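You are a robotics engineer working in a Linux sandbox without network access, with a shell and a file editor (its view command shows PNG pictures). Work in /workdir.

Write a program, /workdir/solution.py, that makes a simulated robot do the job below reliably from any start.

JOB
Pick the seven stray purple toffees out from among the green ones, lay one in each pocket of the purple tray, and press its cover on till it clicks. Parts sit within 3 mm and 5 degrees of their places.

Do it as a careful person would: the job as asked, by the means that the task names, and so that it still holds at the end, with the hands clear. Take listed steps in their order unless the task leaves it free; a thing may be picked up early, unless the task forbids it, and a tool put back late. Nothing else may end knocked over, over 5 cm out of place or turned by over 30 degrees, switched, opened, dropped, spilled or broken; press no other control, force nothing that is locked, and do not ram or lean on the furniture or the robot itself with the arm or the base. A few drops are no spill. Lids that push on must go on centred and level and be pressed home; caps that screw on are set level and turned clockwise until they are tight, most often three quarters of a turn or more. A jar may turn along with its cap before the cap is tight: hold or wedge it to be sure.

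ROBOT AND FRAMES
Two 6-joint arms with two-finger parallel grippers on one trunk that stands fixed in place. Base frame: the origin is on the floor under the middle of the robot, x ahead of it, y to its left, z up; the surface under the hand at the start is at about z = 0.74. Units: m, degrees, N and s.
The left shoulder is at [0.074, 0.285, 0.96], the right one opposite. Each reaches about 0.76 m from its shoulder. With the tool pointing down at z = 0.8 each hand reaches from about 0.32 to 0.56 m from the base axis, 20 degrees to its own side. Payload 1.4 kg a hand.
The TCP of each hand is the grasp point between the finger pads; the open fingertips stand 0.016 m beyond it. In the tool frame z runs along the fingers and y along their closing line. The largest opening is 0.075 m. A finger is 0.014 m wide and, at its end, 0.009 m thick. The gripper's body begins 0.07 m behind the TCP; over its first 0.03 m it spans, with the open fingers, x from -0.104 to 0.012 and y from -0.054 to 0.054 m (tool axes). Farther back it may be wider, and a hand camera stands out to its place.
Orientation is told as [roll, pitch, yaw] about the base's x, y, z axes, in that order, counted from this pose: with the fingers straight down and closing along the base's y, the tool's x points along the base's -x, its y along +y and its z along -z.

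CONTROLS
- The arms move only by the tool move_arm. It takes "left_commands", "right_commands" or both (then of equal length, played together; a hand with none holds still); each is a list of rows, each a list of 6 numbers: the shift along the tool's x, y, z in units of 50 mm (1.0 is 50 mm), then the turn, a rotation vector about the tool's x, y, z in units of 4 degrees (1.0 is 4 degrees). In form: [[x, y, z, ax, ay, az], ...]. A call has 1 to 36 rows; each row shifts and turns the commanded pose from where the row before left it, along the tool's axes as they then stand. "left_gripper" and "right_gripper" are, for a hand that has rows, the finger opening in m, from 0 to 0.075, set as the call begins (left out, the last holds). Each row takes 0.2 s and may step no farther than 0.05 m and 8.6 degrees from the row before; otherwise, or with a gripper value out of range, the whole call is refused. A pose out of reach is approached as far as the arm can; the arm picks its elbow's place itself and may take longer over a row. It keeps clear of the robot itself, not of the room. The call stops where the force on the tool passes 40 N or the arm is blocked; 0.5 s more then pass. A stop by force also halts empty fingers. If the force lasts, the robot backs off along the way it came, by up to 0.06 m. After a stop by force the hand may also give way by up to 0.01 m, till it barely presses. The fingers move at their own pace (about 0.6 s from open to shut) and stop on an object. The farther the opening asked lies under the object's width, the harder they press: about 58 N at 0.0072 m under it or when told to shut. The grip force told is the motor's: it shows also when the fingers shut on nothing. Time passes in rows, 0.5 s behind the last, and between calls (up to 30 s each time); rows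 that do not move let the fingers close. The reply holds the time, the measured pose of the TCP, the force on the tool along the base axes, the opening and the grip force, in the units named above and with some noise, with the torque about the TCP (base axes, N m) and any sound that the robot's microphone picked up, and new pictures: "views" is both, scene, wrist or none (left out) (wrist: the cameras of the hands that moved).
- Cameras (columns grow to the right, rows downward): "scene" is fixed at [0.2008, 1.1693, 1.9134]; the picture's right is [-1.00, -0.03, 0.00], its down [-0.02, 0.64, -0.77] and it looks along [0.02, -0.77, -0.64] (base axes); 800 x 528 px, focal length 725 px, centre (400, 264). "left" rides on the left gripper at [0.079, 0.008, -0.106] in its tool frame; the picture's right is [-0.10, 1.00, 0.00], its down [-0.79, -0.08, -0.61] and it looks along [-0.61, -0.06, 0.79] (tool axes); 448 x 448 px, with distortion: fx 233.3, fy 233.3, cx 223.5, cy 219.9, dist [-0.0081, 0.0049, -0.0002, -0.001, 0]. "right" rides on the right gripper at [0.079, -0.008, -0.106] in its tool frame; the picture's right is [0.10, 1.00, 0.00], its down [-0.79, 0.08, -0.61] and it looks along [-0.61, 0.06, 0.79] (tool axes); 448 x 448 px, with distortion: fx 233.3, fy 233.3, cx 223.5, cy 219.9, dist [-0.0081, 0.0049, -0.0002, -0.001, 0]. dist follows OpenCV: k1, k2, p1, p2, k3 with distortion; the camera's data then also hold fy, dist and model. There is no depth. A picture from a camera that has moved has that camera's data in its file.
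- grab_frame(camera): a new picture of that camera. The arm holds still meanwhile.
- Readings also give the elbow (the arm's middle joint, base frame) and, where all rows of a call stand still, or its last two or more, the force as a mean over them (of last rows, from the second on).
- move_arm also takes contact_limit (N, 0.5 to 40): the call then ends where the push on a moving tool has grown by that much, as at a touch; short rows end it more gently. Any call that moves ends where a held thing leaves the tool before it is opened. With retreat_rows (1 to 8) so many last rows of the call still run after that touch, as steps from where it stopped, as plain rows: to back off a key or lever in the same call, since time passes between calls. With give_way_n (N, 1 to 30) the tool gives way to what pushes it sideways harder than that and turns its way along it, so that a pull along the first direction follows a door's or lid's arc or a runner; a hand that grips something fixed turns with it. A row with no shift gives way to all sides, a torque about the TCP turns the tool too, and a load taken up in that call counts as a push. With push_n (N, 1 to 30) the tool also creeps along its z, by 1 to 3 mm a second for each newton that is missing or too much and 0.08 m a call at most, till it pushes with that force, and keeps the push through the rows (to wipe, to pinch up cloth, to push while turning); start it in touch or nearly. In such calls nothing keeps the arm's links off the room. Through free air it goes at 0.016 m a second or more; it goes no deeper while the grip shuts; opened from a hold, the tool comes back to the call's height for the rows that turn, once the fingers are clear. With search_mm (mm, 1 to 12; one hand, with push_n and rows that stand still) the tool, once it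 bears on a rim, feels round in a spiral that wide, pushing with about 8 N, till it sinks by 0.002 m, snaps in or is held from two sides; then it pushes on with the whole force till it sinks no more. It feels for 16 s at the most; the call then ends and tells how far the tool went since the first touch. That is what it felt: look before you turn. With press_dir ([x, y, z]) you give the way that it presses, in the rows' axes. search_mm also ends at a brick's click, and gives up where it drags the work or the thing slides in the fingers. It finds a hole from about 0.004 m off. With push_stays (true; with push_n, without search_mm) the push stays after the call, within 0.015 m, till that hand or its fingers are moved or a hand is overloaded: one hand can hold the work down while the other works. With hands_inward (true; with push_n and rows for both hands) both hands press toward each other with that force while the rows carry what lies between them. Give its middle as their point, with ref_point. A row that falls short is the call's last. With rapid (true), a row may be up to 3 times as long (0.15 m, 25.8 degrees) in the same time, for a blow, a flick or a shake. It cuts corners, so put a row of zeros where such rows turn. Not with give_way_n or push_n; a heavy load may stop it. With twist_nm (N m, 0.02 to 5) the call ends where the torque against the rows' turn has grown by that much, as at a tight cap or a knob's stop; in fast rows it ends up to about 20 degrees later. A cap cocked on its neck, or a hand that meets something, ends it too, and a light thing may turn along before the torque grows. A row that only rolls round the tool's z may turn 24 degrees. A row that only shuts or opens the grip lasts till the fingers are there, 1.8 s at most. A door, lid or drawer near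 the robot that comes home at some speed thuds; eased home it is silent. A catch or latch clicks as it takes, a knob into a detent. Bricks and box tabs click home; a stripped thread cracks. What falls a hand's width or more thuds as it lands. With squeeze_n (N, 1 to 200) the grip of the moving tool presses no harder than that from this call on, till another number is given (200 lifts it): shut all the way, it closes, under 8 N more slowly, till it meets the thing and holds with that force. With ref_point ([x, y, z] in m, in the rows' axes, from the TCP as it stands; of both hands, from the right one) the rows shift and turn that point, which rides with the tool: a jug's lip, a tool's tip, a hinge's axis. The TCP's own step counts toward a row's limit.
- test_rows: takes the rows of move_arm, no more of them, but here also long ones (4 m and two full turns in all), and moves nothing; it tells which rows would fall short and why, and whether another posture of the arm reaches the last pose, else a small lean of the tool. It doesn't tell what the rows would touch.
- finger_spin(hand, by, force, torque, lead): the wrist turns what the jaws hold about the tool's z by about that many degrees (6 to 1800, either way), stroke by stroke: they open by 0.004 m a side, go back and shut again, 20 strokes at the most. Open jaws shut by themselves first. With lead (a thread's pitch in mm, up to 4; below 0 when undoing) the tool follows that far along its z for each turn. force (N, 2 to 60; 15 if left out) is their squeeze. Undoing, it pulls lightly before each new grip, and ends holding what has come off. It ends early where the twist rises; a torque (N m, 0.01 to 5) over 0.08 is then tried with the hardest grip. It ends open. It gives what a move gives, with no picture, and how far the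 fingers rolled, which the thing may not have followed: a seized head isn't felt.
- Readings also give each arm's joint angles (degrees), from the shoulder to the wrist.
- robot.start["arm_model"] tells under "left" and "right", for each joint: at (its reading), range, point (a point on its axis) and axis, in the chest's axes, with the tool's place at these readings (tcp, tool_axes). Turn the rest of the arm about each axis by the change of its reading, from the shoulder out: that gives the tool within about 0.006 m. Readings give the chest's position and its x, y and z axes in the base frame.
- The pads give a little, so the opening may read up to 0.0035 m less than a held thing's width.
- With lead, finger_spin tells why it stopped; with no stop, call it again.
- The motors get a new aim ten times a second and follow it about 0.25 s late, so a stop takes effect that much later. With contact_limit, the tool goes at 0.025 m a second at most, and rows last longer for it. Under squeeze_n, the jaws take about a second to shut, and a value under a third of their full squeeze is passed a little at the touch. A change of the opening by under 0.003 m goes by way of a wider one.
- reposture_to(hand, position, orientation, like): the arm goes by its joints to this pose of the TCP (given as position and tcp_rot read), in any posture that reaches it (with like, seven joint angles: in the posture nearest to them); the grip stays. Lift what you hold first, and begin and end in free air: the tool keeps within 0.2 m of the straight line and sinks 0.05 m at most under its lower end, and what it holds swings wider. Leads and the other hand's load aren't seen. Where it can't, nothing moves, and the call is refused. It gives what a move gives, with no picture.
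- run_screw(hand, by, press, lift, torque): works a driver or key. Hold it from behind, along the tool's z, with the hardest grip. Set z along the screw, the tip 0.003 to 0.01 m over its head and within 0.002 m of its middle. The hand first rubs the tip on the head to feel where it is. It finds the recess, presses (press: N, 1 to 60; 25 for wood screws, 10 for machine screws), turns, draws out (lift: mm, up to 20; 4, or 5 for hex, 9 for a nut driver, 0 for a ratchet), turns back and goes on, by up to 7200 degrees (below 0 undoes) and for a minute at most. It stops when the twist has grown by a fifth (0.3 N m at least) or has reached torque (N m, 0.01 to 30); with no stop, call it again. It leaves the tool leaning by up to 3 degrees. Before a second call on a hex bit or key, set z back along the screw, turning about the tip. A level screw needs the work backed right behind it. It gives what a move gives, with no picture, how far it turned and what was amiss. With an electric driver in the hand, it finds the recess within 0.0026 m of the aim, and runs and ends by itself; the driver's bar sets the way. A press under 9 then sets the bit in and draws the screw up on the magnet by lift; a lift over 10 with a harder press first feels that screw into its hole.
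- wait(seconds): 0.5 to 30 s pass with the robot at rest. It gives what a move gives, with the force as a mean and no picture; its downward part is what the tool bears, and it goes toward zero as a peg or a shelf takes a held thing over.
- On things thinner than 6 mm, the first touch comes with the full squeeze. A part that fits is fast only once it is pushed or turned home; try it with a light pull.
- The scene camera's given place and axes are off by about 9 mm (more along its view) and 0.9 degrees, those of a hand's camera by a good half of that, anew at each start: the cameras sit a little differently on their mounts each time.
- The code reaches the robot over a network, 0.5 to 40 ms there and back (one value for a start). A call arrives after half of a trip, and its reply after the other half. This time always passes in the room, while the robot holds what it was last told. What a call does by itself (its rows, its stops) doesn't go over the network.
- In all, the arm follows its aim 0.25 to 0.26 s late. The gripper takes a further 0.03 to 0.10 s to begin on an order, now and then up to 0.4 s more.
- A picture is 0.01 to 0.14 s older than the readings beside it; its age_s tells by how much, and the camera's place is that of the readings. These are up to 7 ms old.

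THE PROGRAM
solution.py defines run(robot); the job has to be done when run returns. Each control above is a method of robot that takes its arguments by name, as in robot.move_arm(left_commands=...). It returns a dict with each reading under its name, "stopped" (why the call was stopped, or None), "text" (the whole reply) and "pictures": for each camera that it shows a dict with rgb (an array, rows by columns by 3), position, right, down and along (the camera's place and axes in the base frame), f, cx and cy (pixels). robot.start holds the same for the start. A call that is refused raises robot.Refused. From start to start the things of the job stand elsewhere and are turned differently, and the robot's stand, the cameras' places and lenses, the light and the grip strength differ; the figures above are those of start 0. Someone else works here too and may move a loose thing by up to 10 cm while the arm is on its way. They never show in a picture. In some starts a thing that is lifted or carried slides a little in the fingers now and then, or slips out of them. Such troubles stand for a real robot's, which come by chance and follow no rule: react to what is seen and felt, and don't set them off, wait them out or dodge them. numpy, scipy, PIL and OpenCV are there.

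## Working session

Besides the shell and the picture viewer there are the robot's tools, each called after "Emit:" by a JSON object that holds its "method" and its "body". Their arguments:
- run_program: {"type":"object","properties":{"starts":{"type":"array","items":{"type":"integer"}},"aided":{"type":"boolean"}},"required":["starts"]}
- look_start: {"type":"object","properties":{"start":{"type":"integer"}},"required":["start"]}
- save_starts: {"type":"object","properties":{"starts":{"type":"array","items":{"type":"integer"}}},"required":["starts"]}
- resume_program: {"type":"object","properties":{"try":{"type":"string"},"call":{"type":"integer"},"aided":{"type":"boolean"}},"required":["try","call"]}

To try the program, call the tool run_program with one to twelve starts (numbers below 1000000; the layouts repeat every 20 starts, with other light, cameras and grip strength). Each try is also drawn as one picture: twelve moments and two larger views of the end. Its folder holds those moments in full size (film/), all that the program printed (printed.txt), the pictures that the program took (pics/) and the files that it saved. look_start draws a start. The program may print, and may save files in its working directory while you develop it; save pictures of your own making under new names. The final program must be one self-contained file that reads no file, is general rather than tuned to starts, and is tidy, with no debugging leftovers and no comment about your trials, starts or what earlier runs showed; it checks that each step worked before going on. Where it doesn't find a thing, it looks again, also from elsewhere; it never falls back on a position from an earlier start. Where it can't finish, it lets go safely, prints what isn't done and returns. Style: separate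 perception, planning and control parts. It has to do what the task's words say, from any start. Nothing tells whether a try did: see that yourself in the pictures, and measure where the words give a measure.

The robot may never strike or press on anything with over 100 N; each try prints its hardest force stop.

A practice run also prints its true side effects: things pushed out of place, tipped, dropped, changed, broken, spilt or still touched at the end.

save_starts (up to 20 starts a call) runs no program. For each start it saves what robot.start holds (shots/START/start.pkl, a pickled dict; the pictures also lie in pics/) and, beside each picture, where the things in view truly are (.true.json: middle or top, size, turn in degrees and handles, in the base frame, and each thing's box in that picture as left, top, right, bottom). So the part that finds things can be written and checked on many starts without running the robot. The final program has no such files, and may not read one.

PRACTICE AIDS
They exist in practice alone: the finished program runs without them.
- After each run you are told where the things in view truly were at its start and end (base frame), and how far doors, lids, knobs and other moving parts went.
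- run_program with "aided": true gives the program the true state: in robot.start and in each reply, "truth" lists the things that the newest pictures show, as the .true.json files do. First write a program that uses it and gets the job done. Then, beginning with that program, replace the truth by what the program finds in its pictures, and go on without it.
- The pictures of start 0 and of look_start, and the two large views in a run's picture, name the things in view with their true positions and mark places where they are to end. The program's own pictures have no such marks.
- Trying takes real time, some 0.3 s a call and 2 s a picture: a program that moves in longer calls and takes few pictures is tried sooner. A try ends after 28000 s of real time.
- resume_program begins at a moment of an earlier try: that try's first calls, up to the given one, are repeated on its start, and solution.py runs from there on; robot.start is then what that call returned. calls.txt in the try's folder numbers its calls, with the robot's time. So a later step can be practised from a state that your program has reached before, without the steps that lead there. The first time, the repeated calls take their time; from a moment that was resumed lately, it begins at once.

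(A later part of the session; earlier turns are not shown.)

```bash
cd /workdir; sed -n 1,480p dev/p1.py
```

```text
"""Sort the purple toffees into the tasting tray and press its cover on.

The joint readings are degrees off and the hand cameras sit loosely, so every
fine step is steered by pictures: outlines of the parts are fitted to the hand
camera's image, and the camera is tied to the tool by finding the fingertips.
The right hand fills and closes the tray; the left hand brings within its reach
the toffees that lie too far away.

Lengths are in metres and angles in radians. Poses are 4 x 4 matrices.
"""
from collections import namedtuple
from dataclasses import dataclass
from functools import cached_property, partial
from itertools import product

import cv2
import numpy as np
from scipy.ndimage import map_coordinates
from scipy.spatial.transform import Rotation

MM = 1e-3
DEG = np.pi / 180

# The parts. A toffee's frame is at its middle, those of the others lie under theirs.
TABLE_Z = 0.74
TOFFEE_HALF = np.array([15.5, 30, 8]) * MM
BIN_HALF, BIN_WALL = np.array([160, 135]) * MM, 4 * MM
LYING_Z = TABLE_Z + BIN_WALL + TOFFEE_HALF[2]
BIN_RIM_PROFILE = np.array([(-135, -27), (35, 50)]) * MM    # height over y: the front is lower
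TRAY_HALF = np.array([101, 85]) * MM
DECK_HALF = np.array([94.2, 78.3]) * MM
FLANGE_H, POCKET_FLOOR_H, DECK_H = 4.7 * MM, 6.2 * MM, 14 * MM
POCKET_HALF = np.array([17.7, 32.3]) * MM
LINER_INSET = 1.15 * MM
POCKETS = np.array([(44.2 * (i - 1.5), -36.1) for i in range(4)]
                   + [(44.2 * (i - 1), 36.1) for i in range(3)]) * MM
COVER_HALF = np.array([98, 82, 14.4]) * MM
HANDLE_HALF = np.array([7.6, 24.3, 10.7]) * MM
HANDLE_H = 2 * COVER_HALF[2] + HANDLE_HALF[2]
COVER_HOME_H = 6 * MM

# The robot. The plate that carries the arms overhangs the table's near edge.
FINGERS_DOWN = np.diag([-1.0, 1.0, -1.0])
FULL_OPENING = 75 * MM
FINGER_REACH, FINGER_HALF_WIDTH = 14 * MM, 7 * MM
FINGER_STEPS = ((-7, 7, 9, 14), (-34, 7, 14, 4), (-42, 7, 22, -13))    # in mm: from x, to x, thickness, end z
SEEN_TIP = np.array([7.5, 1.7, 12.7]) * MM
PLATE_X, PLATE_Z = 0.165, 0.865
STAND_Z = 0.875     # the top of the display that stands to the left of the bin


# ------------------------------------------------------------------ geometry

def rotation(vector):
    return Rotation.from_rotvec(vector).as_matrix()


def rotvec(matrix):
    return Rotation.from_matrix(matrix).as_rotvec()


def pose(rot=np.eye(3), pos=(0, 0, 0)):
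    frame = np.eye(4)
    frame[:3, :3], frame[:3, 3] = rot, pos
    return frame


def flat_pose(x, y, z, yaw):
    return pose(rotation([0, 0, yaw]), (x, y, z))


def inverse(frame):
    return pose(frame[:3, :3].T, -frame[:3, :3].T @ frame[:3, 3])


def transform(frame, points):
    return np.asarray(points) @ frame[:3, :3].T + frame[:3, 3]


def small_move(six):
    return pose(rotation(six[3:]), six[:3])


def shifted(frame, x=0.0, y=0.0, z=0.0):
    return pose(frame[:3, :3], frame[:3, 3] + (x, y, z))


def gap(frame, goal):
    """Shift and turn, along the base axes, that take frame to goal."""
    return np.r_[goal[:3, 3] - frame[:3, 3], rotvec(goal[:3, :3] @ frame[:3, :3].T)]


def moved(frame, six):
    return pose(rotation(six[3:]) @ frame[:3, :3], frame[:3, 3] + six[:3])


def apart(frame, other):
    """The level distance between two poses."""
    return np.linalg.norm(frame[:2, 3] - other[:2, 3])


def yaw_of(frame):
    return np.arctan2(frame[1, 0], frame[0, 0])


def flattened(frame):
    return flat_pose(*frame[:3, 3], np.arctan2(-frame[0, 1], frame[1, 1]))


def both_ways(frame):
    """A symmetric part's pose and the same turned by half a turn."""
    return [frame, frame @ flat_pose(0, 0, 0, np.pi)]


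def wrap(angle, period=2 * np.pi):
    return (angle + period / 2) % period - period / 2


def orthonormal(matrix):
    u, _, vt = np.linalg.svd(matrix)
    return u @ vt


def tool_pose(pos, yaw, lean=0.0):
    """Fingers down; a positive lean points them away from the hand's camera."""
    return pose(rotation([0, 0, yaw]) @ rotation([0, -lean, 0]) @ FINGERS_DOWN, pos)


def with_z(points, z=0.0):
    return np.concatenate([points, np.broadcast_to(z, points.shape[:-1])[..., None]], axis=-1)


def underside(half):
    """The lower corners of a box."""
    return np.array(list(product((-1, 1), (-1, 1), (-1,)))) * half


SIDES = np.array([(1.0, 0), (-1, 0), (0, 1), (0, -1)])


def rectangle_points(half, step, inset):
    """Points along the sides of a rectangle, with their outward normals."""
    points, normals = [], []
    for normal in SIDES:
        along = np.array([-normal[1], normal[0]])
        reach = np.abs(along) @ half - inset
        spots = np.linspace(-reach, reach, int(2 * reach / step) + 1)[:, None]
        points.append(normal * half + spots * along)
        normals.append(normal + 0 * spots)
    return np.vstack(points), np.vstack(normals)


def box_silhouette(half, height, eye, step):
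    """Points on the edges that bound a box as seen from eye, with their normals and directions."""
    centre = np.array([0, 0, height])
    points, normals, directions = [], [], []
    for axis, along in enumerate(np.eye(3)):
        spots = np.arange(step / 2 - half[axis], half[axis] - step / 4, step)[:, None]
        for one, other in product((-1, 1), repeat=2):
            faces = np.array([one * np.roll(along, 1), other * np.roll(along, 2)])
            if np.ptp(np.sign(faces @ (eye - centre) - np.abs(faces) @ half)) > 0:
                points.append(centre + faces.sum(0) * half + spots * along)
                normals.append(faces.sum(0) + 0 * spots)
                directions.append(along + 0 * spots)
    return np.vstack(points), np.vstack(normals), np.vstack(directions)


def beyond(frame, half, points):
    """How far the points lie outside a rectangle; negative inside it."""
    return (np.abs(transform(inverse(frame), points)[..., :2]) - half).max(-1)


SEATS = [flat_pose(x, y, POCKET_FLOOR_H + TOFFEE_HALF[2], 0) for x, y in POCKETS]    # toffees in the tray's frame


def robust_fit(residuals, spreads, scale, start=None, rounds=3):
    """Gauss-Newton with a Cauchy loss and a zero-mean prior of the given spreads."""
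    information = np.diag(np.asarray(spreads) ** -2.0)
    x = np.zeros(len(spreads)) if start is None else start
    for _ in range(rounds):
        r = residuals(x)
        jac = np.array([residuals(x + step) - r for step in 1e-6 * np.eye(len(x))]).T / 1e-6
        weight = 1 / (1 + (r / scale) ** 2) / max(scale, 0.6) ** 2
        hessian = jac.T @ (jac * weight[:, None]) + information
        x = x - np.linalg.solve(hessian, jac.T @ (weight * r) + information @ x)
    return x


# ---------------------------------------------------------------- perception

WIDE, NARROW = (9, 6, 4, 2.5), (4, 3, 2.5)    # search radii for edges, in pixels

Fit = namedtuple("Fit", "pose hits")


def sample(image, pixels):
    return map_coordinates(image, [pixels[..., 1], pixels[..., 0]], order=1, cval=np.nan)


class View:
    """A white-balanced picture, scaled so that the table has a brightness of about 1."""

    def __init__(self, picture):
        self.focal = np.array([picture["f"], picture.get("fy", picture["f"])])
        self.centre = np.array([picture["cx"], picture["cy"]])
        self.dist = np.array(picture.get("dist", np.zeros(5)), float)
        axes = np.array([picture["right"], picture["down"], picture["along"]]).T
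        self.pose = pose(orthonormal(axes), picture["position"])
        rgb = np.asarray(picture["rgb"], np.float32)
        pixels = rgb[::3, ::3].reshape(-1, 3)
        grey = pixels[np.ptp(pixels, axis=1) <= max(0.25, np.percentile(
            np.ptp(pixels, axis=1) / (pixels.mean(1) + 1), 20)) * (pixels.mean(1) + 1)]
        light = grey[grey.mean(1) >= 0.6 * np.percentile(grey.mean(1), 90)]
        self.rgb = rgb / np.maximum(np.median(light, axis=0), 1)
        self.red, self.green, self.blue = self.rgb.transpose(2, 0, 1)
        self.soft = cv2.GaussianBlur(self.rgb, (0, 0), 0.8)
        self.purple = (self.soft[..., 2] - self.soft[..., 1]) / (self.soft.mean(2) + 0.1)

    @cached_property
    def wall(self):
        """From 0 to 1: how much bluer than their surroundings the pixels are, as the bin's clear walls make them."""
        tint = self.soft[..., 1:].min(2) - self.soft[..., 0]
        plain = ((tint > -0.1) & (self.soft[..., 1] > 0.45)).astype(np.float32)
        around = cv2.GaussianBlur(tint * plain, (0, 0), 30) / (cv2.GaussianBlur(plain, (0, 0), 30) + 1e-3)
        return np.clip((tint - around * np.minimum(self.soft[..., 1] / 0.7, 1) - 0.004) / 0.035, 0, 1) * (self.soft[..., 1] > 0.3)

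    def project(self, points):
        depth = np.maximum(points[..., 2], 1e-3)
        x, y = points[..., 0] / depth, points[..., 1] / depth
        k1, k2, p1, p2, k3 = self.dist
        r2 = np.minimum(x * x + y * y, 4)
        gain = 1 + r2 * (k1 + r2 * (k2 + r2 * k3))
        bent = np.stack([x * gain + 2 * p1 * x * y + p2 * (r2 + 2 * x * x),
                         y * gain + p1 * (r2 + 2 * y * y) + 2 * p2 * x * y], -1)
        return bent * self.focal + self.centre

    def edges(self, image, frame, points, normals, radius, along=None):
        """The strongest rise in brightness near each model point, along its normal."""
        along = np.cross([0, 0, 1.0], normals) if along is None else along
        at = self.project(transform(frame, points))
        tangent = self.project(transform(frame, points + MM * along)) - at
        tangent /= np.linalg.norm(tangent, axis=1)[:, None] + 1e-9
        normal = np.c_[-tangent[:, 1], tangent[:, 0]]
        outward = self.project(transform(frame, points + MM * normals)) - at
        normal *= np.sign((normal * outward).sum(1))[:, None]
        steps = np.arange(-radius - 1, radius + 1.01, 0.25)
        line = at[:, None] + steps[None, :, None] * normal[:, None]
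        profile = sum(sample(image, line + k * tangent[:, None]) for k in (-0.7, 0, 0.7)) / 3
        rise, steps = np.nan_to_num(profile[:, 8:] - profile[:, :-8]), steps[4:-4]
        peak = rise.max(1)
        near_peak = np.abs(steps - steps[rise.argmax(1)][:, None]) < 2
        weight = np.clip(rise - peak[:, None] / 2, 0, None) * near_peak
        offset = (weight * steps).sum(1) / (weight.sum(1) + 1e-9)
        peak = peak * np.isfinite(profile).all(1) * (np.abs(offset) < radius - 0.5)
        return at + offset[:, None] * normal, normal, peak


class Matches:
    """Model points paired with the picture's edges."""

    def __init__(self, *parts):
        points, pixels, normals, self.good = map(np.concatenate, zip(*parts))
        self.points, self.pixels, self.normals = points[self.good], pixels[self.good], normals[self.good]

    def errors(self, view, frame):
        return ((view.project(transform(frame, self.points)) - self.pixels) * self.normals).sum(1)

    def hits(self, view, frame, within=1.2):
        """For every model point, whether an edge was found right at it."""
        hit = self.good.copy()
        hit[self.good] = np.abs(self.errors(view, frame)) < within
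        return hit


TRAY_BORDER, TRAY_BORDER_OUT = rectangle_points(TRAY_HALF, 5 * MM, 12 * MM)


def match_tray(view, frame, radius):
    """The tray's border, then its pockets; which edge shows depends on where the camera is."""
    eye = inverse(frame)[:3, 3]
    away = TRAY_BORDER_OUT
    flange, deck, eye_at = np.abs(away) @ TRAY_HALF, np.abs(away) @ DECK_HALF, away @ eye[:2]
    side_shows = eye_at > flange
    deck_hides = ~side_shows & ((deck - eye_at) / (eye[2] - DECK_H) > (flange - eye_at) / (eye[2] - FLANGE_H))
    border = with_z(TRAY_BORDER + away * np.where(deck_hides, deck - flange, 0)[:, None],
                    np.where(side_shows, 0, np.where(deck_hides, DECK_H, FLANGE_H)))
    rim, out = rectangle_points(POCKET_HALF, 5 * MM, 5 * MM)
    rim, out = (POCKETS[:, None] + rim).reshape(-1, 2), np.tile(out, (len(POCKETS), 1))
    slope = ((eye[:2] - rim) * out).sum(1) / (eye[2] - DECK_H)
    liner_shows = slope * (DECK_H - POCKET_FLOOR_H) < LINER_INSET
    rim = with_z(rim - out * (LINER_INSET * liner_shows)[:, None], np.where(liner_shows, POCKET_FLOOR_H, DECK_H))
    points = np.vstack([border, rim])
    pixels, normals, rise = view.edges(view.green, frame, points, with_z(np.vstack([away, -out])), radius)
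    inside, outside = pixels - 2.5 * normals, pixels + 2.5 * normals
    good = ((rise > 0.1) & (sample(view.purple, inside) > 0.2) & (sample(view.purple, outside) < 0.15)
            & (sample(view.green, outside) > 0.4))
    return Matches((points, pixels, normals, good))


def border_found(hits):
    """Whether the tray's border pins it down both ways."""
    sides = [hits[:len(TRAY_BORDER)][TRAY_BORDER_OUT @ out > 0.5].mean() for out in SIDES]
    return min(max(sides[:2]), max(sides[2:])) > 0.25 and hits.sum() >= 50


BIN_BORDER, BIN_BORDER_OUT = rectangle_points(BIN_HALF, 8 * MM, 15 * MM)
OFF_THE_WALL = with_z(np.vstack([BIN_BORDER_OUT, -BIN_BORDER_OUT]))


def bin_outlines(eye):
    """Where the tint of the bin's clear walls ends on the outside, then on the inside: at the rim or at the foot."""
    from_inside = eye[..., :2] @ BIN_BORDER_OUT.T < np.abs(BIN_BORDER_OUT) @ BIN_HALF
    rim = np.interp(BIN_BORDER[:, 1], *BIN_RIM_PROFILE)
    heights = np.concatenate([np.where(from_inside, rim, 0), np.where(from_inside, BIN_WALL, rim)], axis=-1)
    return with_z(np.vstack([BIN_BORDER, BIN_BORDER - BIN_WALL * BIN_BORDER_OUT])) + heights[..., None] * (0, 0, 1)


def match_bin(view, frame, radius):
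    points = bin_outlines(inverse(frame)[:3, 3])
    pixels, normals, rise = view.edges(-view.wall, frame, points, OFF_THE_WALL, radius)
    inside, outside = sample(view.wall, pixels - 2.5 * normals), sample(view.wall, pixels + 2.5 * normals)
    return Matches((points, pixels, normals, (rise > 0.15) & (inside - outside > 0.25) & (outside < 0.4)))


def toffee_outline():
    """Points on the two crimps: halfway up each tooth, and along the crimps' sides."""
    ends = [(x, s * 28.25, 0, 0, s, 0) for s in (-1, 1) for x in np.arange(-13.95, 14, 3.1)]
    sides = [(s * 15.4, e * y, 0, s, 0, 0) for e in (-1, 1) for s in (-1, 1) for y in (21, 23, 25, 27)]
    table = np.array(ends + sides, float)
    return table[:, :3] * MM, table[:, 3:]


TOFFEE_EDGE, TOFFEE_EDGE_OUT = toffee_outline()


def match_toffee(view, frame, radius):
    pixels, normals, rise = view.edges(view.blue, frame, TOFFEE_EDGE, TOFFEE_EDGE_OUT, radius)
    inside, outside = pixels - 2.5 * normals, pixels + 2.5 * normals
    dark, light = sample(view.soft[..., 2], inside), sample(view.soft[..., 2], outside)
    crimp = sample(view.purple, inside) > np.where(sample(view.soft[..., 1], inside) < 0.15, -0.02, 0.1)
    good = (rise > 0.07) & (dark < 0.5) & (light > 1.4 * dark) & crimp
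    return Matches((TOFFEE_EDGE, pixels, normals, good))


def handle_edges(view, frame, radius):
    points, out, along = box_silhouette(HANDLE_HALF, HANDLE_H, inverse(frame)[:3, 3], 2 * MM)
    pixels, normals, rise = view.edges(view.green, frame, points, out, radius, along)
    inside, outside = sample(view.purple, pixels - 2.5 * normals), sample(view.purple, pixels + 2.5 * normals)
    return points, pixels, normals, (rise > 0.06) & (inside > 0.25) & (outside < 0.7 * inside)


def shell_edges(view, frame, radius):
    points, out, along = box_silhouette(COVER_HALF, COVER_HALF[2], inverse(frame)[:3, 3], 5 * MM)
    pixels, normals, rise = view.edges(view.red, frame, points, out, radius, along)
    inside = pixels - 2.5 * normals
    return points, pixels, normals, (rise > 0.03) & (sample(view.green, inside) > 0.45) & (sample(view.purple, inside) < 0.15)


def match_handle(view, frame, radius):
    return Matches(handle_edges(view, frame, radius))


def match_cover(view, frame, radius):
    return Matches(handle_edges(view, frame, radius), shell_edges(view, frame, radius))


def find_fingertips(view, mount, opening):
    """The camera's pose on the tool from where the fingertips show, or None if they are unclear."""
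    tips = np.array([SEEN_TIP * (1, side, 1) + (0, side * opening / 2, 0) for side in (-1, 1)])
    zoom, found = 8, []
    for column, row in view.project(transform(inverse(mount), tips)).astype(int):
        patch = cv2.resize(view.green[row - 35:row + 55, column - 35:column + 35], None,
                           fx=zoom, fy=zoom, interpolation=cv2.INTER_CUBIC)
        dark, light = np.percentile(patch, 6), np.median(patch[:20 * zoom])
        count, labels = cv2.connectedComponents((patch < (dark + light) / 2).astype(np.uint8))
        rows, columns = np.nonzero(labels == np.bincount(labels[-1], minlength=count + 1)[1:].argmax() + 1)
        if light < 1.8 * dark or len(rows) == 0 or rows.min() == 0:
            return None
        point = columns[rows < rows.min() + 1.5 * zoom]
        if np.ptp(point) > 9 * zoom:
            return None
        found.append((column - 35.5 + (point.mean() + 0.5) / zoom, row - 35.5 + rows.min() / zoom))

    def errors(x):
        return (view.project(transform(inverse(moved(mount, x)), tips)) - found).ravel() * 4

    x = robust_fit(errors, [30 * MM] * 3 + [1.5 * DEG] * 3, 2.0, rounds=25)
    plausible = np.abs(x[:3]).max() < 16 * MM and np.abs(x[3:]).max() < 2 * DEG
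    return moved(mount, x) if plausible else None


class Eye:
    """A hand's camera, and what it tells about the hand's true tilt and height.

    The reading's error is kept as two tilts, in and across the arm's own vertical
    plane, and a height. It is learnt from things that are known to lie flat.
    """

    def __init__(self, mount):
        self.mount, self.calibrated = mount, False
        self.error = np.zeros(3)
        self.view = self.reading = self.bearing = self.levelled_at = None

    def take(self, picture, reading, bearing):
        self.view, self.reading, self.bearing = View(picture), reading, bearing

    def offset(self, bearing, change=0.0):
        tilt_out, tilt_round, height = self.error + change
        return np.r_[0, 0, height, rotation([0, 0, bearing]) @ (tilt_out, tilt_round, 0)]

    def camera(self, change=0.0):
        return moved(self.reading, self.offset(self.bearing, change)) @ self.mount

    def look_up(self, image, points):
        return sample(image, self.view.project(transform(inverse(self.camera()), points)))

    def seen_at_height(self, frame, z):
        """The flat pose at height z that lies on the same line of sight."""
        camera = self.camera()[:3, 3]
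        ray = frame[:3, 3] - camera
        return flat_pose(*(camera + ray * (z - camera[2]) / ray[2]), yaw_of(frame))

    def from_above(self, image, centre, reach, z, cell):
        """A square map of the image laid on the plane at height z, with each cell's place."""
        span = np.arange(-round(reach / cell), round(reach / cell) + 1) * cell
        places = np.dstack(np.meshgrid(centre[0] + span, centre[1] + span))
        return self.look_up(image, with_z(places, z)).astype(np.float32), places

    def doubt(self):
        """Grows from 0 to 1 with the way that the hand has come since its error was learnt."""
        if self.levelled_at is None:
            return 3.0
        way = gap(self.levelled_at, self.reading)
        return min(1.0, np.linalg.norm(way[:3]) / 0.06 + np.linalg.norm(way[3:]) / (20 * DEG))

    def level(self, things, believable, doubt):
        """Fit things (match, pose) that lie flat, and the hand's error with them; None if it isn't believable."""
        tilt, slack = (0.15 + doubt) * DEG, (2 + 8 * min(doubt, 1)) * MM
        spreads = np.r_[tilt, tilt, slack / 2, np.tile([slack, slack, slack / 0.15], len(things))]

        def placed(x):
            return [moved(frame, np.r_[dx, dy, 0, 0, 0, turn])
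                    for (_, frame), (dx, dy, turn) in zip(things, x[3:].reshape(-1, 3))]

        def seen(x):
            to_camera = inverse(self.camera(x[:3]))
            return [to_camera @ frame for frame in placed(x)]

        def errors(x):
            return np.concatenate([m.errors(self.view, frame) for m, frame in zip(matches, seen(x))])

        x = np.zeros(len(spreads))
        for radius in WIDE if doubt > 0.4 else NARROW:
            matches = [match(self.view, frame, radius) for (match, _), frame in zip(things, seen(x))]
            x = robust_fit(errors, spreads, radius / 5, x)
        hits = matches[0].hits(self.view, seen(x)[0])
        dbg('level', things[0][0].__name__, len(things), placed(x)[0][:3, 3] / MM, yaw_of(placed(x)[0]) / DEG, hits.sum(), len(hits), (self.error + x[:3]) / [DEG, DEG, MM], believable(hits))
        if not believable(hits):
            return None
        self.error, self.levelled_at = self.error + x[:3], self.reading
        return placed(x)[0]

    def fit(self, match, frame, spreads, radii):
        """Fit one thing in all six ways; spreads are along and about its own axes."""
        start = inverse(self.camera()) @ frame
        x = np.zeros(6)
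        for radius in radii:
            matches = match(self.view, start @ small_move(x), radius)
            x = robust_fit(lambda x: matches.errors(self.view, start @ small_move(x)), spreads, radius / 5, x)
        return Fit(frame @ small_move(x), matches.hits(self.view, start @ small_move(x)))

    def hits(self, match, frame, within):
        seen = inverse(self.camera()) @ frame
        return match(self.view, seen, within + 2).hits(self.view, seen, within)


def template_search(top, places, template, reach, yaws):
    """Best score and yaw at every cell for a template given as a function of its own x and y."""
    cell = places[0, 1, 0] - places[0, 0, 0]
    span = np.arange(-round(reach / cell), round(reach / cell) + 1) * cell
```

```bash
cd /workdir; sed -n 480,760p dev/p1.py
```

```text
    span = np.arange(-round(reach / cell), round(reach / cell) + 1) * cell
    x, y = np.meshgrid(span, span)
    scores = []
    for yaw in yaws:
        kernel = template(x * np.cos(yaw) + y * np.sin(yaw), y * np.cos(yaw) - x * np.sin(yaw))
        kernel = (kernel / kernel[kernel > 0].sum()).astype(np.float32)
        scores.append(cv2.filter2D(np.nan_to_num(top), -1, kernel, borderType=cv2.BORDER_CONSTANT))
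    return np.max(scores, axis=0), np.asarray(yaws)[np.argmax(scores, axis=0)]


def peaks(score, yaw, places, z, least, room):
    """Poses at the best scores, no two within room (half sizes) of each other."""
    found = []
    while score.max() > least and len(found) < 12:
        best = np.unravel_index(score.argmax(), score.shape)
        found.append(flat_pose(*places[best], z, yaw[best]))
        local = transform(inverse(found[-1]), with_z(places, z))
        score = np.where((np.abs(local[..., :2]) < room).all(2), 0, score)
    return found


def tray_template(x, y):
    plastic = (np.abs(x) < TRAY_HALF[0]) & (np.abs(y) < TRAY_HALF[1])
    weight = np.where(plastic, 1.0, -1.0 * ((np.abs(x) < TRAY_HALF[0] + 0.02) & (np.abs(y) < TRAY_HALF[1] + 0.02)))
    for px, py in POCKETS:
        weight[(np.abs(x - px) < POCKET_HALF[0]) & (np.abs(y - py) < POCKET_HALF[1])] = -0.7
    return weight


def toffee_template(x, y):
    x, y = np.abs(x) / MM, np.abs(y) / MM
    return np.select([(x < 15) & (y < 18), (x < 15) & (y < 29), (x < 21) & (y < 35)], [0.15, 1.0, -0.6], 0.0)


def handle_template(x, y):
    x, y = np.abs(x) / MM, np.abs(y) / MM
    return np.select([(x < 8) & (y < 25), (x < 18) & (y < 40), (x < 30) & (y < 52)], [1.0, 0.0, -0.3], 0.0)


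def plastic_colour(view):
    return np.clip(view.purple / 0.3, 0, 1) * np.clip((view.soft[..., 2] - 0.35) / 0.25, 0, 1)


def crimp_colour(view):
    return np.clip((view.purple - 0.08) / 0.17, 0, 1) * np.clip((0.6 - view.soft[..., 2]) / 0.25, 0, 1)


def find_tray(eye, centre, reach):
    top, places = eye.from_above(plastic_colour(eye.view), centre, reach + 0.14, TABLE_Z + 0.012, 3 * MM)
    score, yaw = template_search(top, places, tray_template, 0.16, np.arange(0, 360, 4) * DEG)
    for guess in peaks(score, yaw, places, TABLE_Z, 0.25, TRAY_HALF)[:1]:
        return follow_tray(eye, guess)
    return None


def follow_tray(eye, tray, close=False):
    """The tray's pose near where it was, or None. Close up, only a part of it has to show."""
    if close:
        return eye.level([(match_tray, tray)], lambda hits: hits.sum() >= 30, eye.doubt())
    return eye.level([(match_tray, tray)], border_found, max(eye.doubt(), 1))


def search_bin(eye, guess, reach, turn, step, expected):
    """The pose on a grid round the guess at which the bin's outlines best divide tinted from clear."""
    span = np.linspace(-reach, reach, 2 * round(reach / step) + 1)
    shifts = np.array(list(product(span, span, (0,)))) @ guess[:3, :3].T
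    outlines = bin_outlines(transform(inverse(guess), eye.camera()[:3, 3] - shifts))
    pairs = (outlines + np.array([-0.6, 0.6])[:, None, None, None] * step * OFF_THE_WALL)[:, :, ::2]
    surprise = np.minimum(np.linalg.norm(guess[:3, 3] + shifts - expected[:3, 3], axis=1) / (15 * MM), 4)
    found = []
    for yaw in np.linspace(-turn, turn, 2 * round(turn * 0.2 / step) + 1):
        turned = guess @ flat_pose(0, 0, 0, yaw)
        inside, outside = eye.look_up(eye.view.wall, transform(turned, pairs) + shifts[:, None])
        score = np.nansum(inside - outside, axis=1) - surprise
        found.append((score.max(), shifted(turned, *shifts[score.argmax()])))
    dbg('bin score', max(f[0] for f in found))
    return max(found, key=lambda scored: scored[0])[1]


def find_bin(eye, expected, reach, turn, believable=lambda hits: hits.sum() >= 18):
    """The bin's pose near the expected one, or None. The eye is levelled on it and on the toffees that lie in it."""
    guess = expected
    for step, test in ((10 * MM, np.any), (4 * MM, believable)):
        guess = search_bin(eye, guess, reach, turn, step, expected)
        things = [(match_bin, guess)]
        for toffee in find_toffees(eye, guess[:3, 3], 0.19):
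            if toffee[2, 3] < LYING_Z + 2.5 * step and beyond(guess, BIN_HALF, toffee[:3, 3]) < 0:
                things.append((match_toffee, eye.seen_at_height(toffee, LYING_Z)))
        guess, reach, turn = eye.level(things, test, max(eye.doubt(), 1)), 56 * MM, 2.4 * DEG
        if guess is None:
            break
    return guess


def three_walls(hits):
    hits = hits.reshape(2, -1).sum(0)
    return hits.sum() >= 36 and sum(hits[BIN_BORDER_OUT @ out > 0.5].sum() >= 6 for out in SIDES) >= 3


def fit_toffee(eye, guess):
    return eye.fit(match_toffee, flattened(guess), np.array([10 * MM, 10 * MM, 6 * MM, 0.7 * DEG, 0.7 * DEG, 8 * DEG]), WIDE)


def find_toffees(eye, centre, reach, z=LYING_Z):
    """The purple toffees that show clearly within reach of centre."""
    top, places = eye.from_above(crimp_colour(eye.view), centre, reach + 0.04, z, 2 * MM)
    score, yaw = template_search(top, places, toffee_template, 0.042, np.arange(0, 180, 6) * DEG)
    score[np.linalg.norm(places - centre[:2], axis=2) > reach] = 0
    guesses = peaks(score, yaw, places, z, 0.45, (0.027, 0.05))
    fits = [fit_toffee(eye, guess) for guess in guesses]
    dbg('toffees', [((f.pose[:3, 3] / MM).round().astype(int).tolist(), round(float(f.hits.mean()), 2)) for f in fits])
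    return [fit.pose for fit in fits if fit.hits.mean() > 0.55]


def follow_toffee(eye, toffee):
    """The toffee's pose near where it was, or None."""
    fit = fit_toffee(eye, toffee)
    dbg('toffee', fit.pose[:3, 3] / MM, yaw_of(fit.pose) / DEG, fit.hits.mean())
    if fit.hits.mean() > 0.6:
        return fit.pose
    for found in find_toffees(eye, toffee[:3, 3], 15 * MM, toffee[2, 3]):
        return max(both_ways(found), key=lambda way: way[:3, 0] @ toffee[:3, 0])
    return None


def toffee_top():
    x, y = np.meshgrid(np.arange(-11, 12.0), np.arange(-17, 18.0))
    return np.dstack([x, y, 8 * np.sqrt((1 - (x / 18) ** 2) * (1 - (y / 23) ** 2))]) * MM


TOFFEE_TOP = toffee_top()


def wrapper_print(eye, toffee):
    """The print on a toffee's top, freed of the lighting, as a unit vector."""
    pixels = eye.view.project(transform(inverse(eye.camera()) @ toffee, TOFFEE_TOP)).astype(np.float32)
    shade = np.log(cv2.remap(eye.view.soft, pixels, None, cv2.INTER_LINEAR) + 0.03)
    hue = shade - shade.mean(2, keepdims=True)
    parts = hue - hue.mean((0, 1)), shade - cv2.GaussianBlur(shade, (0, 0), 3)
    return np.concatenate([part.ravel() / (np.linalg.norm(part) + 1e-6) for part in parts]) / np.sqrt(2)


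def climb(score, starts, steps):
    """The best of the starts, improved by ever smaller steps."""
    best = np.array(max(starts, key=score), float)
    for share in (1, 1, 0.5, 0.5, 0.25):
        best = max(best + share * np.array(steps) * list(product((0, -1, 1), repeat=len(best))), key=score)
    return best


def follow_held_toffee(eye, toffee, first_print):
    """The pose of a toffee in the fingers, which may have slid or swivelled in them; None if it is lost."""
    def slid(along, up, swivel):
        return toffee @ small_move(np.array([0, along * MM, up * MM, swivel * DEG, 0, 0]))

    def likeness(slide):
        return wrapper_print(eye, slid(*slide)) @ first_print

    as_before = likeness((0, 0, 0))
    dbg('held', as_before, likeness((-1, 0, 0)), likeness((1, 0, 0)))
    if as_before > max(0.7, likeness((-1, 0, 0)), likeness((1, 0, 0))):
        return toffee
    best = climb(likeness, product(np.arange(-21, 22, 1.5), (0, -6, -12), range(-45, 46, 15)), (1, 1.5, 5))
    dbg('slipped', best, likeness(best))
    if likeness(best) < max(0.6, as_before + 0.03):
        return toffee if as_before > 0.6 else None
    fit = eye.fit(match_toffee, slid(*best), np.array([0.3 * MM, 2 * MM, 2 * MM, 5 * DEG, 0.3 * DEG, 0.3 * DEG]), NARROW)
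    both_ends = min(fit.hits[TOFFEE_EDGE_OUT[:, 1] == end].mean() for end in (-1, 1)) >= 0.6
    dbg('refit', gap(np.eye(4), inverse(toffee) @ fit.pose) / ([MM] * 3 + [DEG] * 3), fit.hits.mean(), both_ends)
    return fit.pose if both_ends else slid(*best)


def follow_seated_toffee(eye, toffee, first_print):
    """The pose of a toffee that lies in a pocket, near where it was; or None."""
    def lying(x, y, turn):
        return toffee @ flat_pose(x * MM, y * MM, 0, turn * DEG)

    def likeness(offset):
        return wrapper_print(eye, lying(*offset)) @ first_print

    best = climb(likeness, product(np.arange(-6, 7, 1.5), np.arange(-12, 13, 1.5), (0,)), (1, 1, 3))
    dbg('seated', best, likeness(best))
    return lying(*best) if likeness(best) > 0.58 else None


def find_seated_toffee(eye, pocket):
    """The pose of a toffee in the pocket by its crimps alone, or None."""
    fit = eye.fit(match_toffee, pocket, np.array([2 * MM, 4 * MM, 0.1 * MM, 0.1 * DEG, 0.1 * DEG, 3 * DEG]), WIDE)
    return flattened(fit.pose) if fit.hits.mean() > 0.55 else None


def is_bare(eye, pocket):
    floor = transform(pocket, np.array(list(product((-9, 0, 9), range(-22, 23, 4), (-8,)))) * MM)
    return np.mean((eye.look_up(eye.view.green, floor) > 0.45) & (eye.look_up(eye.view.purple, floor) < 0.1)) > 0.95


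def fit_cover(eye, guess, radii=WIDE):
    return eye.fit(match_cover, guess, np.array([8 * MM, 8 * MM, 5 * MM, 2 * DEG, 2 * DEG, 5 * DEG]), radii)


def follow_cover(eye, cover):
    """The cover's pose near where it was, or None."""
    cover = eye.fit(match_handle, cover, np.array([10 * MM, 10 * MM, 2 * MM, 0.3 * DEG, 0.3 * DEG, 6 * DEG]), WIDE).pose
    fit = fit_cover(eye, cover)
    dbg('cover', fit.pose[:3, 3] / MM, rotvec(fit.pose[:3, :3] @ flattened(fit.pose)[:3, :3].T)[:2] / DEG, yaw_of(fit.pose) / DEG, fit.hits.mean())
    return fit.pose if fit.hits.mean() > 0.45 else None


def follow_held_cover(eye, cover):
    """The pose of the cover in the fingers, which may have slid or swivelled in them; None if it is lost."""
    hits = eye.hits(match_cover, cover, 1.2).mean()
    starts = [cover @ pose(pos=(0, 0, HANDLE_H)) @ small_move(np.array([0, 0, -drop * MM, swivel * DEG, 0, 0]))
              @ pose(pos=(0, 0, -HANDLE_H)) for drop, swivel in product((0, 6), (0, -6, 6))]
    best = max((fit_cover(eye, start) for start in starts[:1 if hits > 0.6 else None]), key=lambda fit: fit.hits.sum())
    dbg('cover held', hits, gap(np.eye(4), inverse(cover) @ best.pose) / ([MM] * 3 + [DEG] * 3), best.hits.mean())
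    if best.hits.mean() < hits + 0.12:
        return cover if hits > 0.3 else None
    return best.pose if best.hits.mean() > 0.4 else None


def find_cover(eye, centre, reach):
    top, places = eye.from_above(plastic_colour(eye.view), centre, reach + 0.06, TABLE_Z + HANDLE_H, 2 * MM)
    score, yaw = template_search(top, places, handle_template, 0.06, np.arange(0, 180, 6) * DEG)
    for guess in peaks(score, yaw, places, TABLE_Z, 0.5, (0.03, 0.04))[:4]:
        cover = follow_cover(eye, guess)
        if cover is not None:
            return cover
    return None


class Surroundings:
    """What is in the fingers' way round a place: toffees, whatever can't be seen, the bin's walls and the tray."""

    CELL, TOFFEE_TOP_Z = 1 * MM, LYING_Z + TOFFEE_HALF[2] + 1 * MM

    def __init__(self, eye, bin_pose, tray, centre, reach, toffee=None):
        blue, places = eye.from_above(eye.view.soft[..., 2], centre, reach, LYING_Z, self.CELL)
        taken = ~(blue > 0.6 * np.nanpercentile(blue, 70))
        if toffee is not None:
            camera = eye.camera()[:3, 3]
            at_its_height = camera + (with_z(places, LYING_Z) - camera) * (toffee[2, 3] - camera[2]) / (LYING_Z - camera[2])
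            taken &= beyond(toffee, TOFFEE_HALF[:2], at_its_height) > 2.5 * MM
        taken = cv2.morphologyEx(taken.astype(np.uint8), cv2.MORPH_OPEN, np.ones((3, 3), np.uint8))
        taken = cv2.morphologyEx(taken, cv2.MORPH_CLOSE, np.ones((5, 5), np.uint8))
        self.distance = self.CELL * (cv2.distanceTransform(1 - taken, cv2.DIST_L2, 3)
                                     - cv2.distanceTransform(taken, cv2.DIST_L2, 3))
        self.corner, self.bin, self.tray, self.toffee = places[0, 0], bin_pose, tray, toffee
        self.in_bin = beyond(bin_pose, BIN_HALF, centre) < 0
        dbg_map(self, blue, taken)

    def from_toffees(self, points):
        level = np.nan_to_num(sample(self.distance, (points[..., :2] - self.corner) / self.CELL), nan=-0.02)
        up = (points[..., 2] - self.TOFFEE_TOP_Z) / TOFFEE_HALF[2] + 1
        rounding = TOFFEE_HALF[0] * (1 - np.sqrt(1 - np.clip(up, 0, 1) ** 2))
        return np.maximum(level + rounding, points[..., 2] - self.TOFFEE_TOP_Z).min(-1)

    def from_walls(self, points):
        outside = beyond(self.bin, BIN_HALF, points)
        rim = TABLE_Z + np.interp(transform(inverse(self.bin), points)[..., 1], *BIN_RIM_PROFILE)
        wall = np.maximum(-outside - BIN_WALL if self.in_bin else outside, points[..., 2] - rim)
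        tray = np.maximum(beyond(self.tray, TRAY_HALF, points), points[..., 2] - TABLE_Z - DECK_H)
        return np.minimum(wall, tray).min(-1)

    def clears_stand(self, points):
        left_of_bin = transform(inverse(self.bin), points)[:, 0] < -BIN_HALF[0] - 25 * MM
        return not np.any(left_of_bin & (points[:, 2] < STAND_Z))

    def room(self, points):
        """The least distance from the points to anything; negative inside it."""
        return np.minimum(self.from_toffees(points), self.from_walls(points))
```

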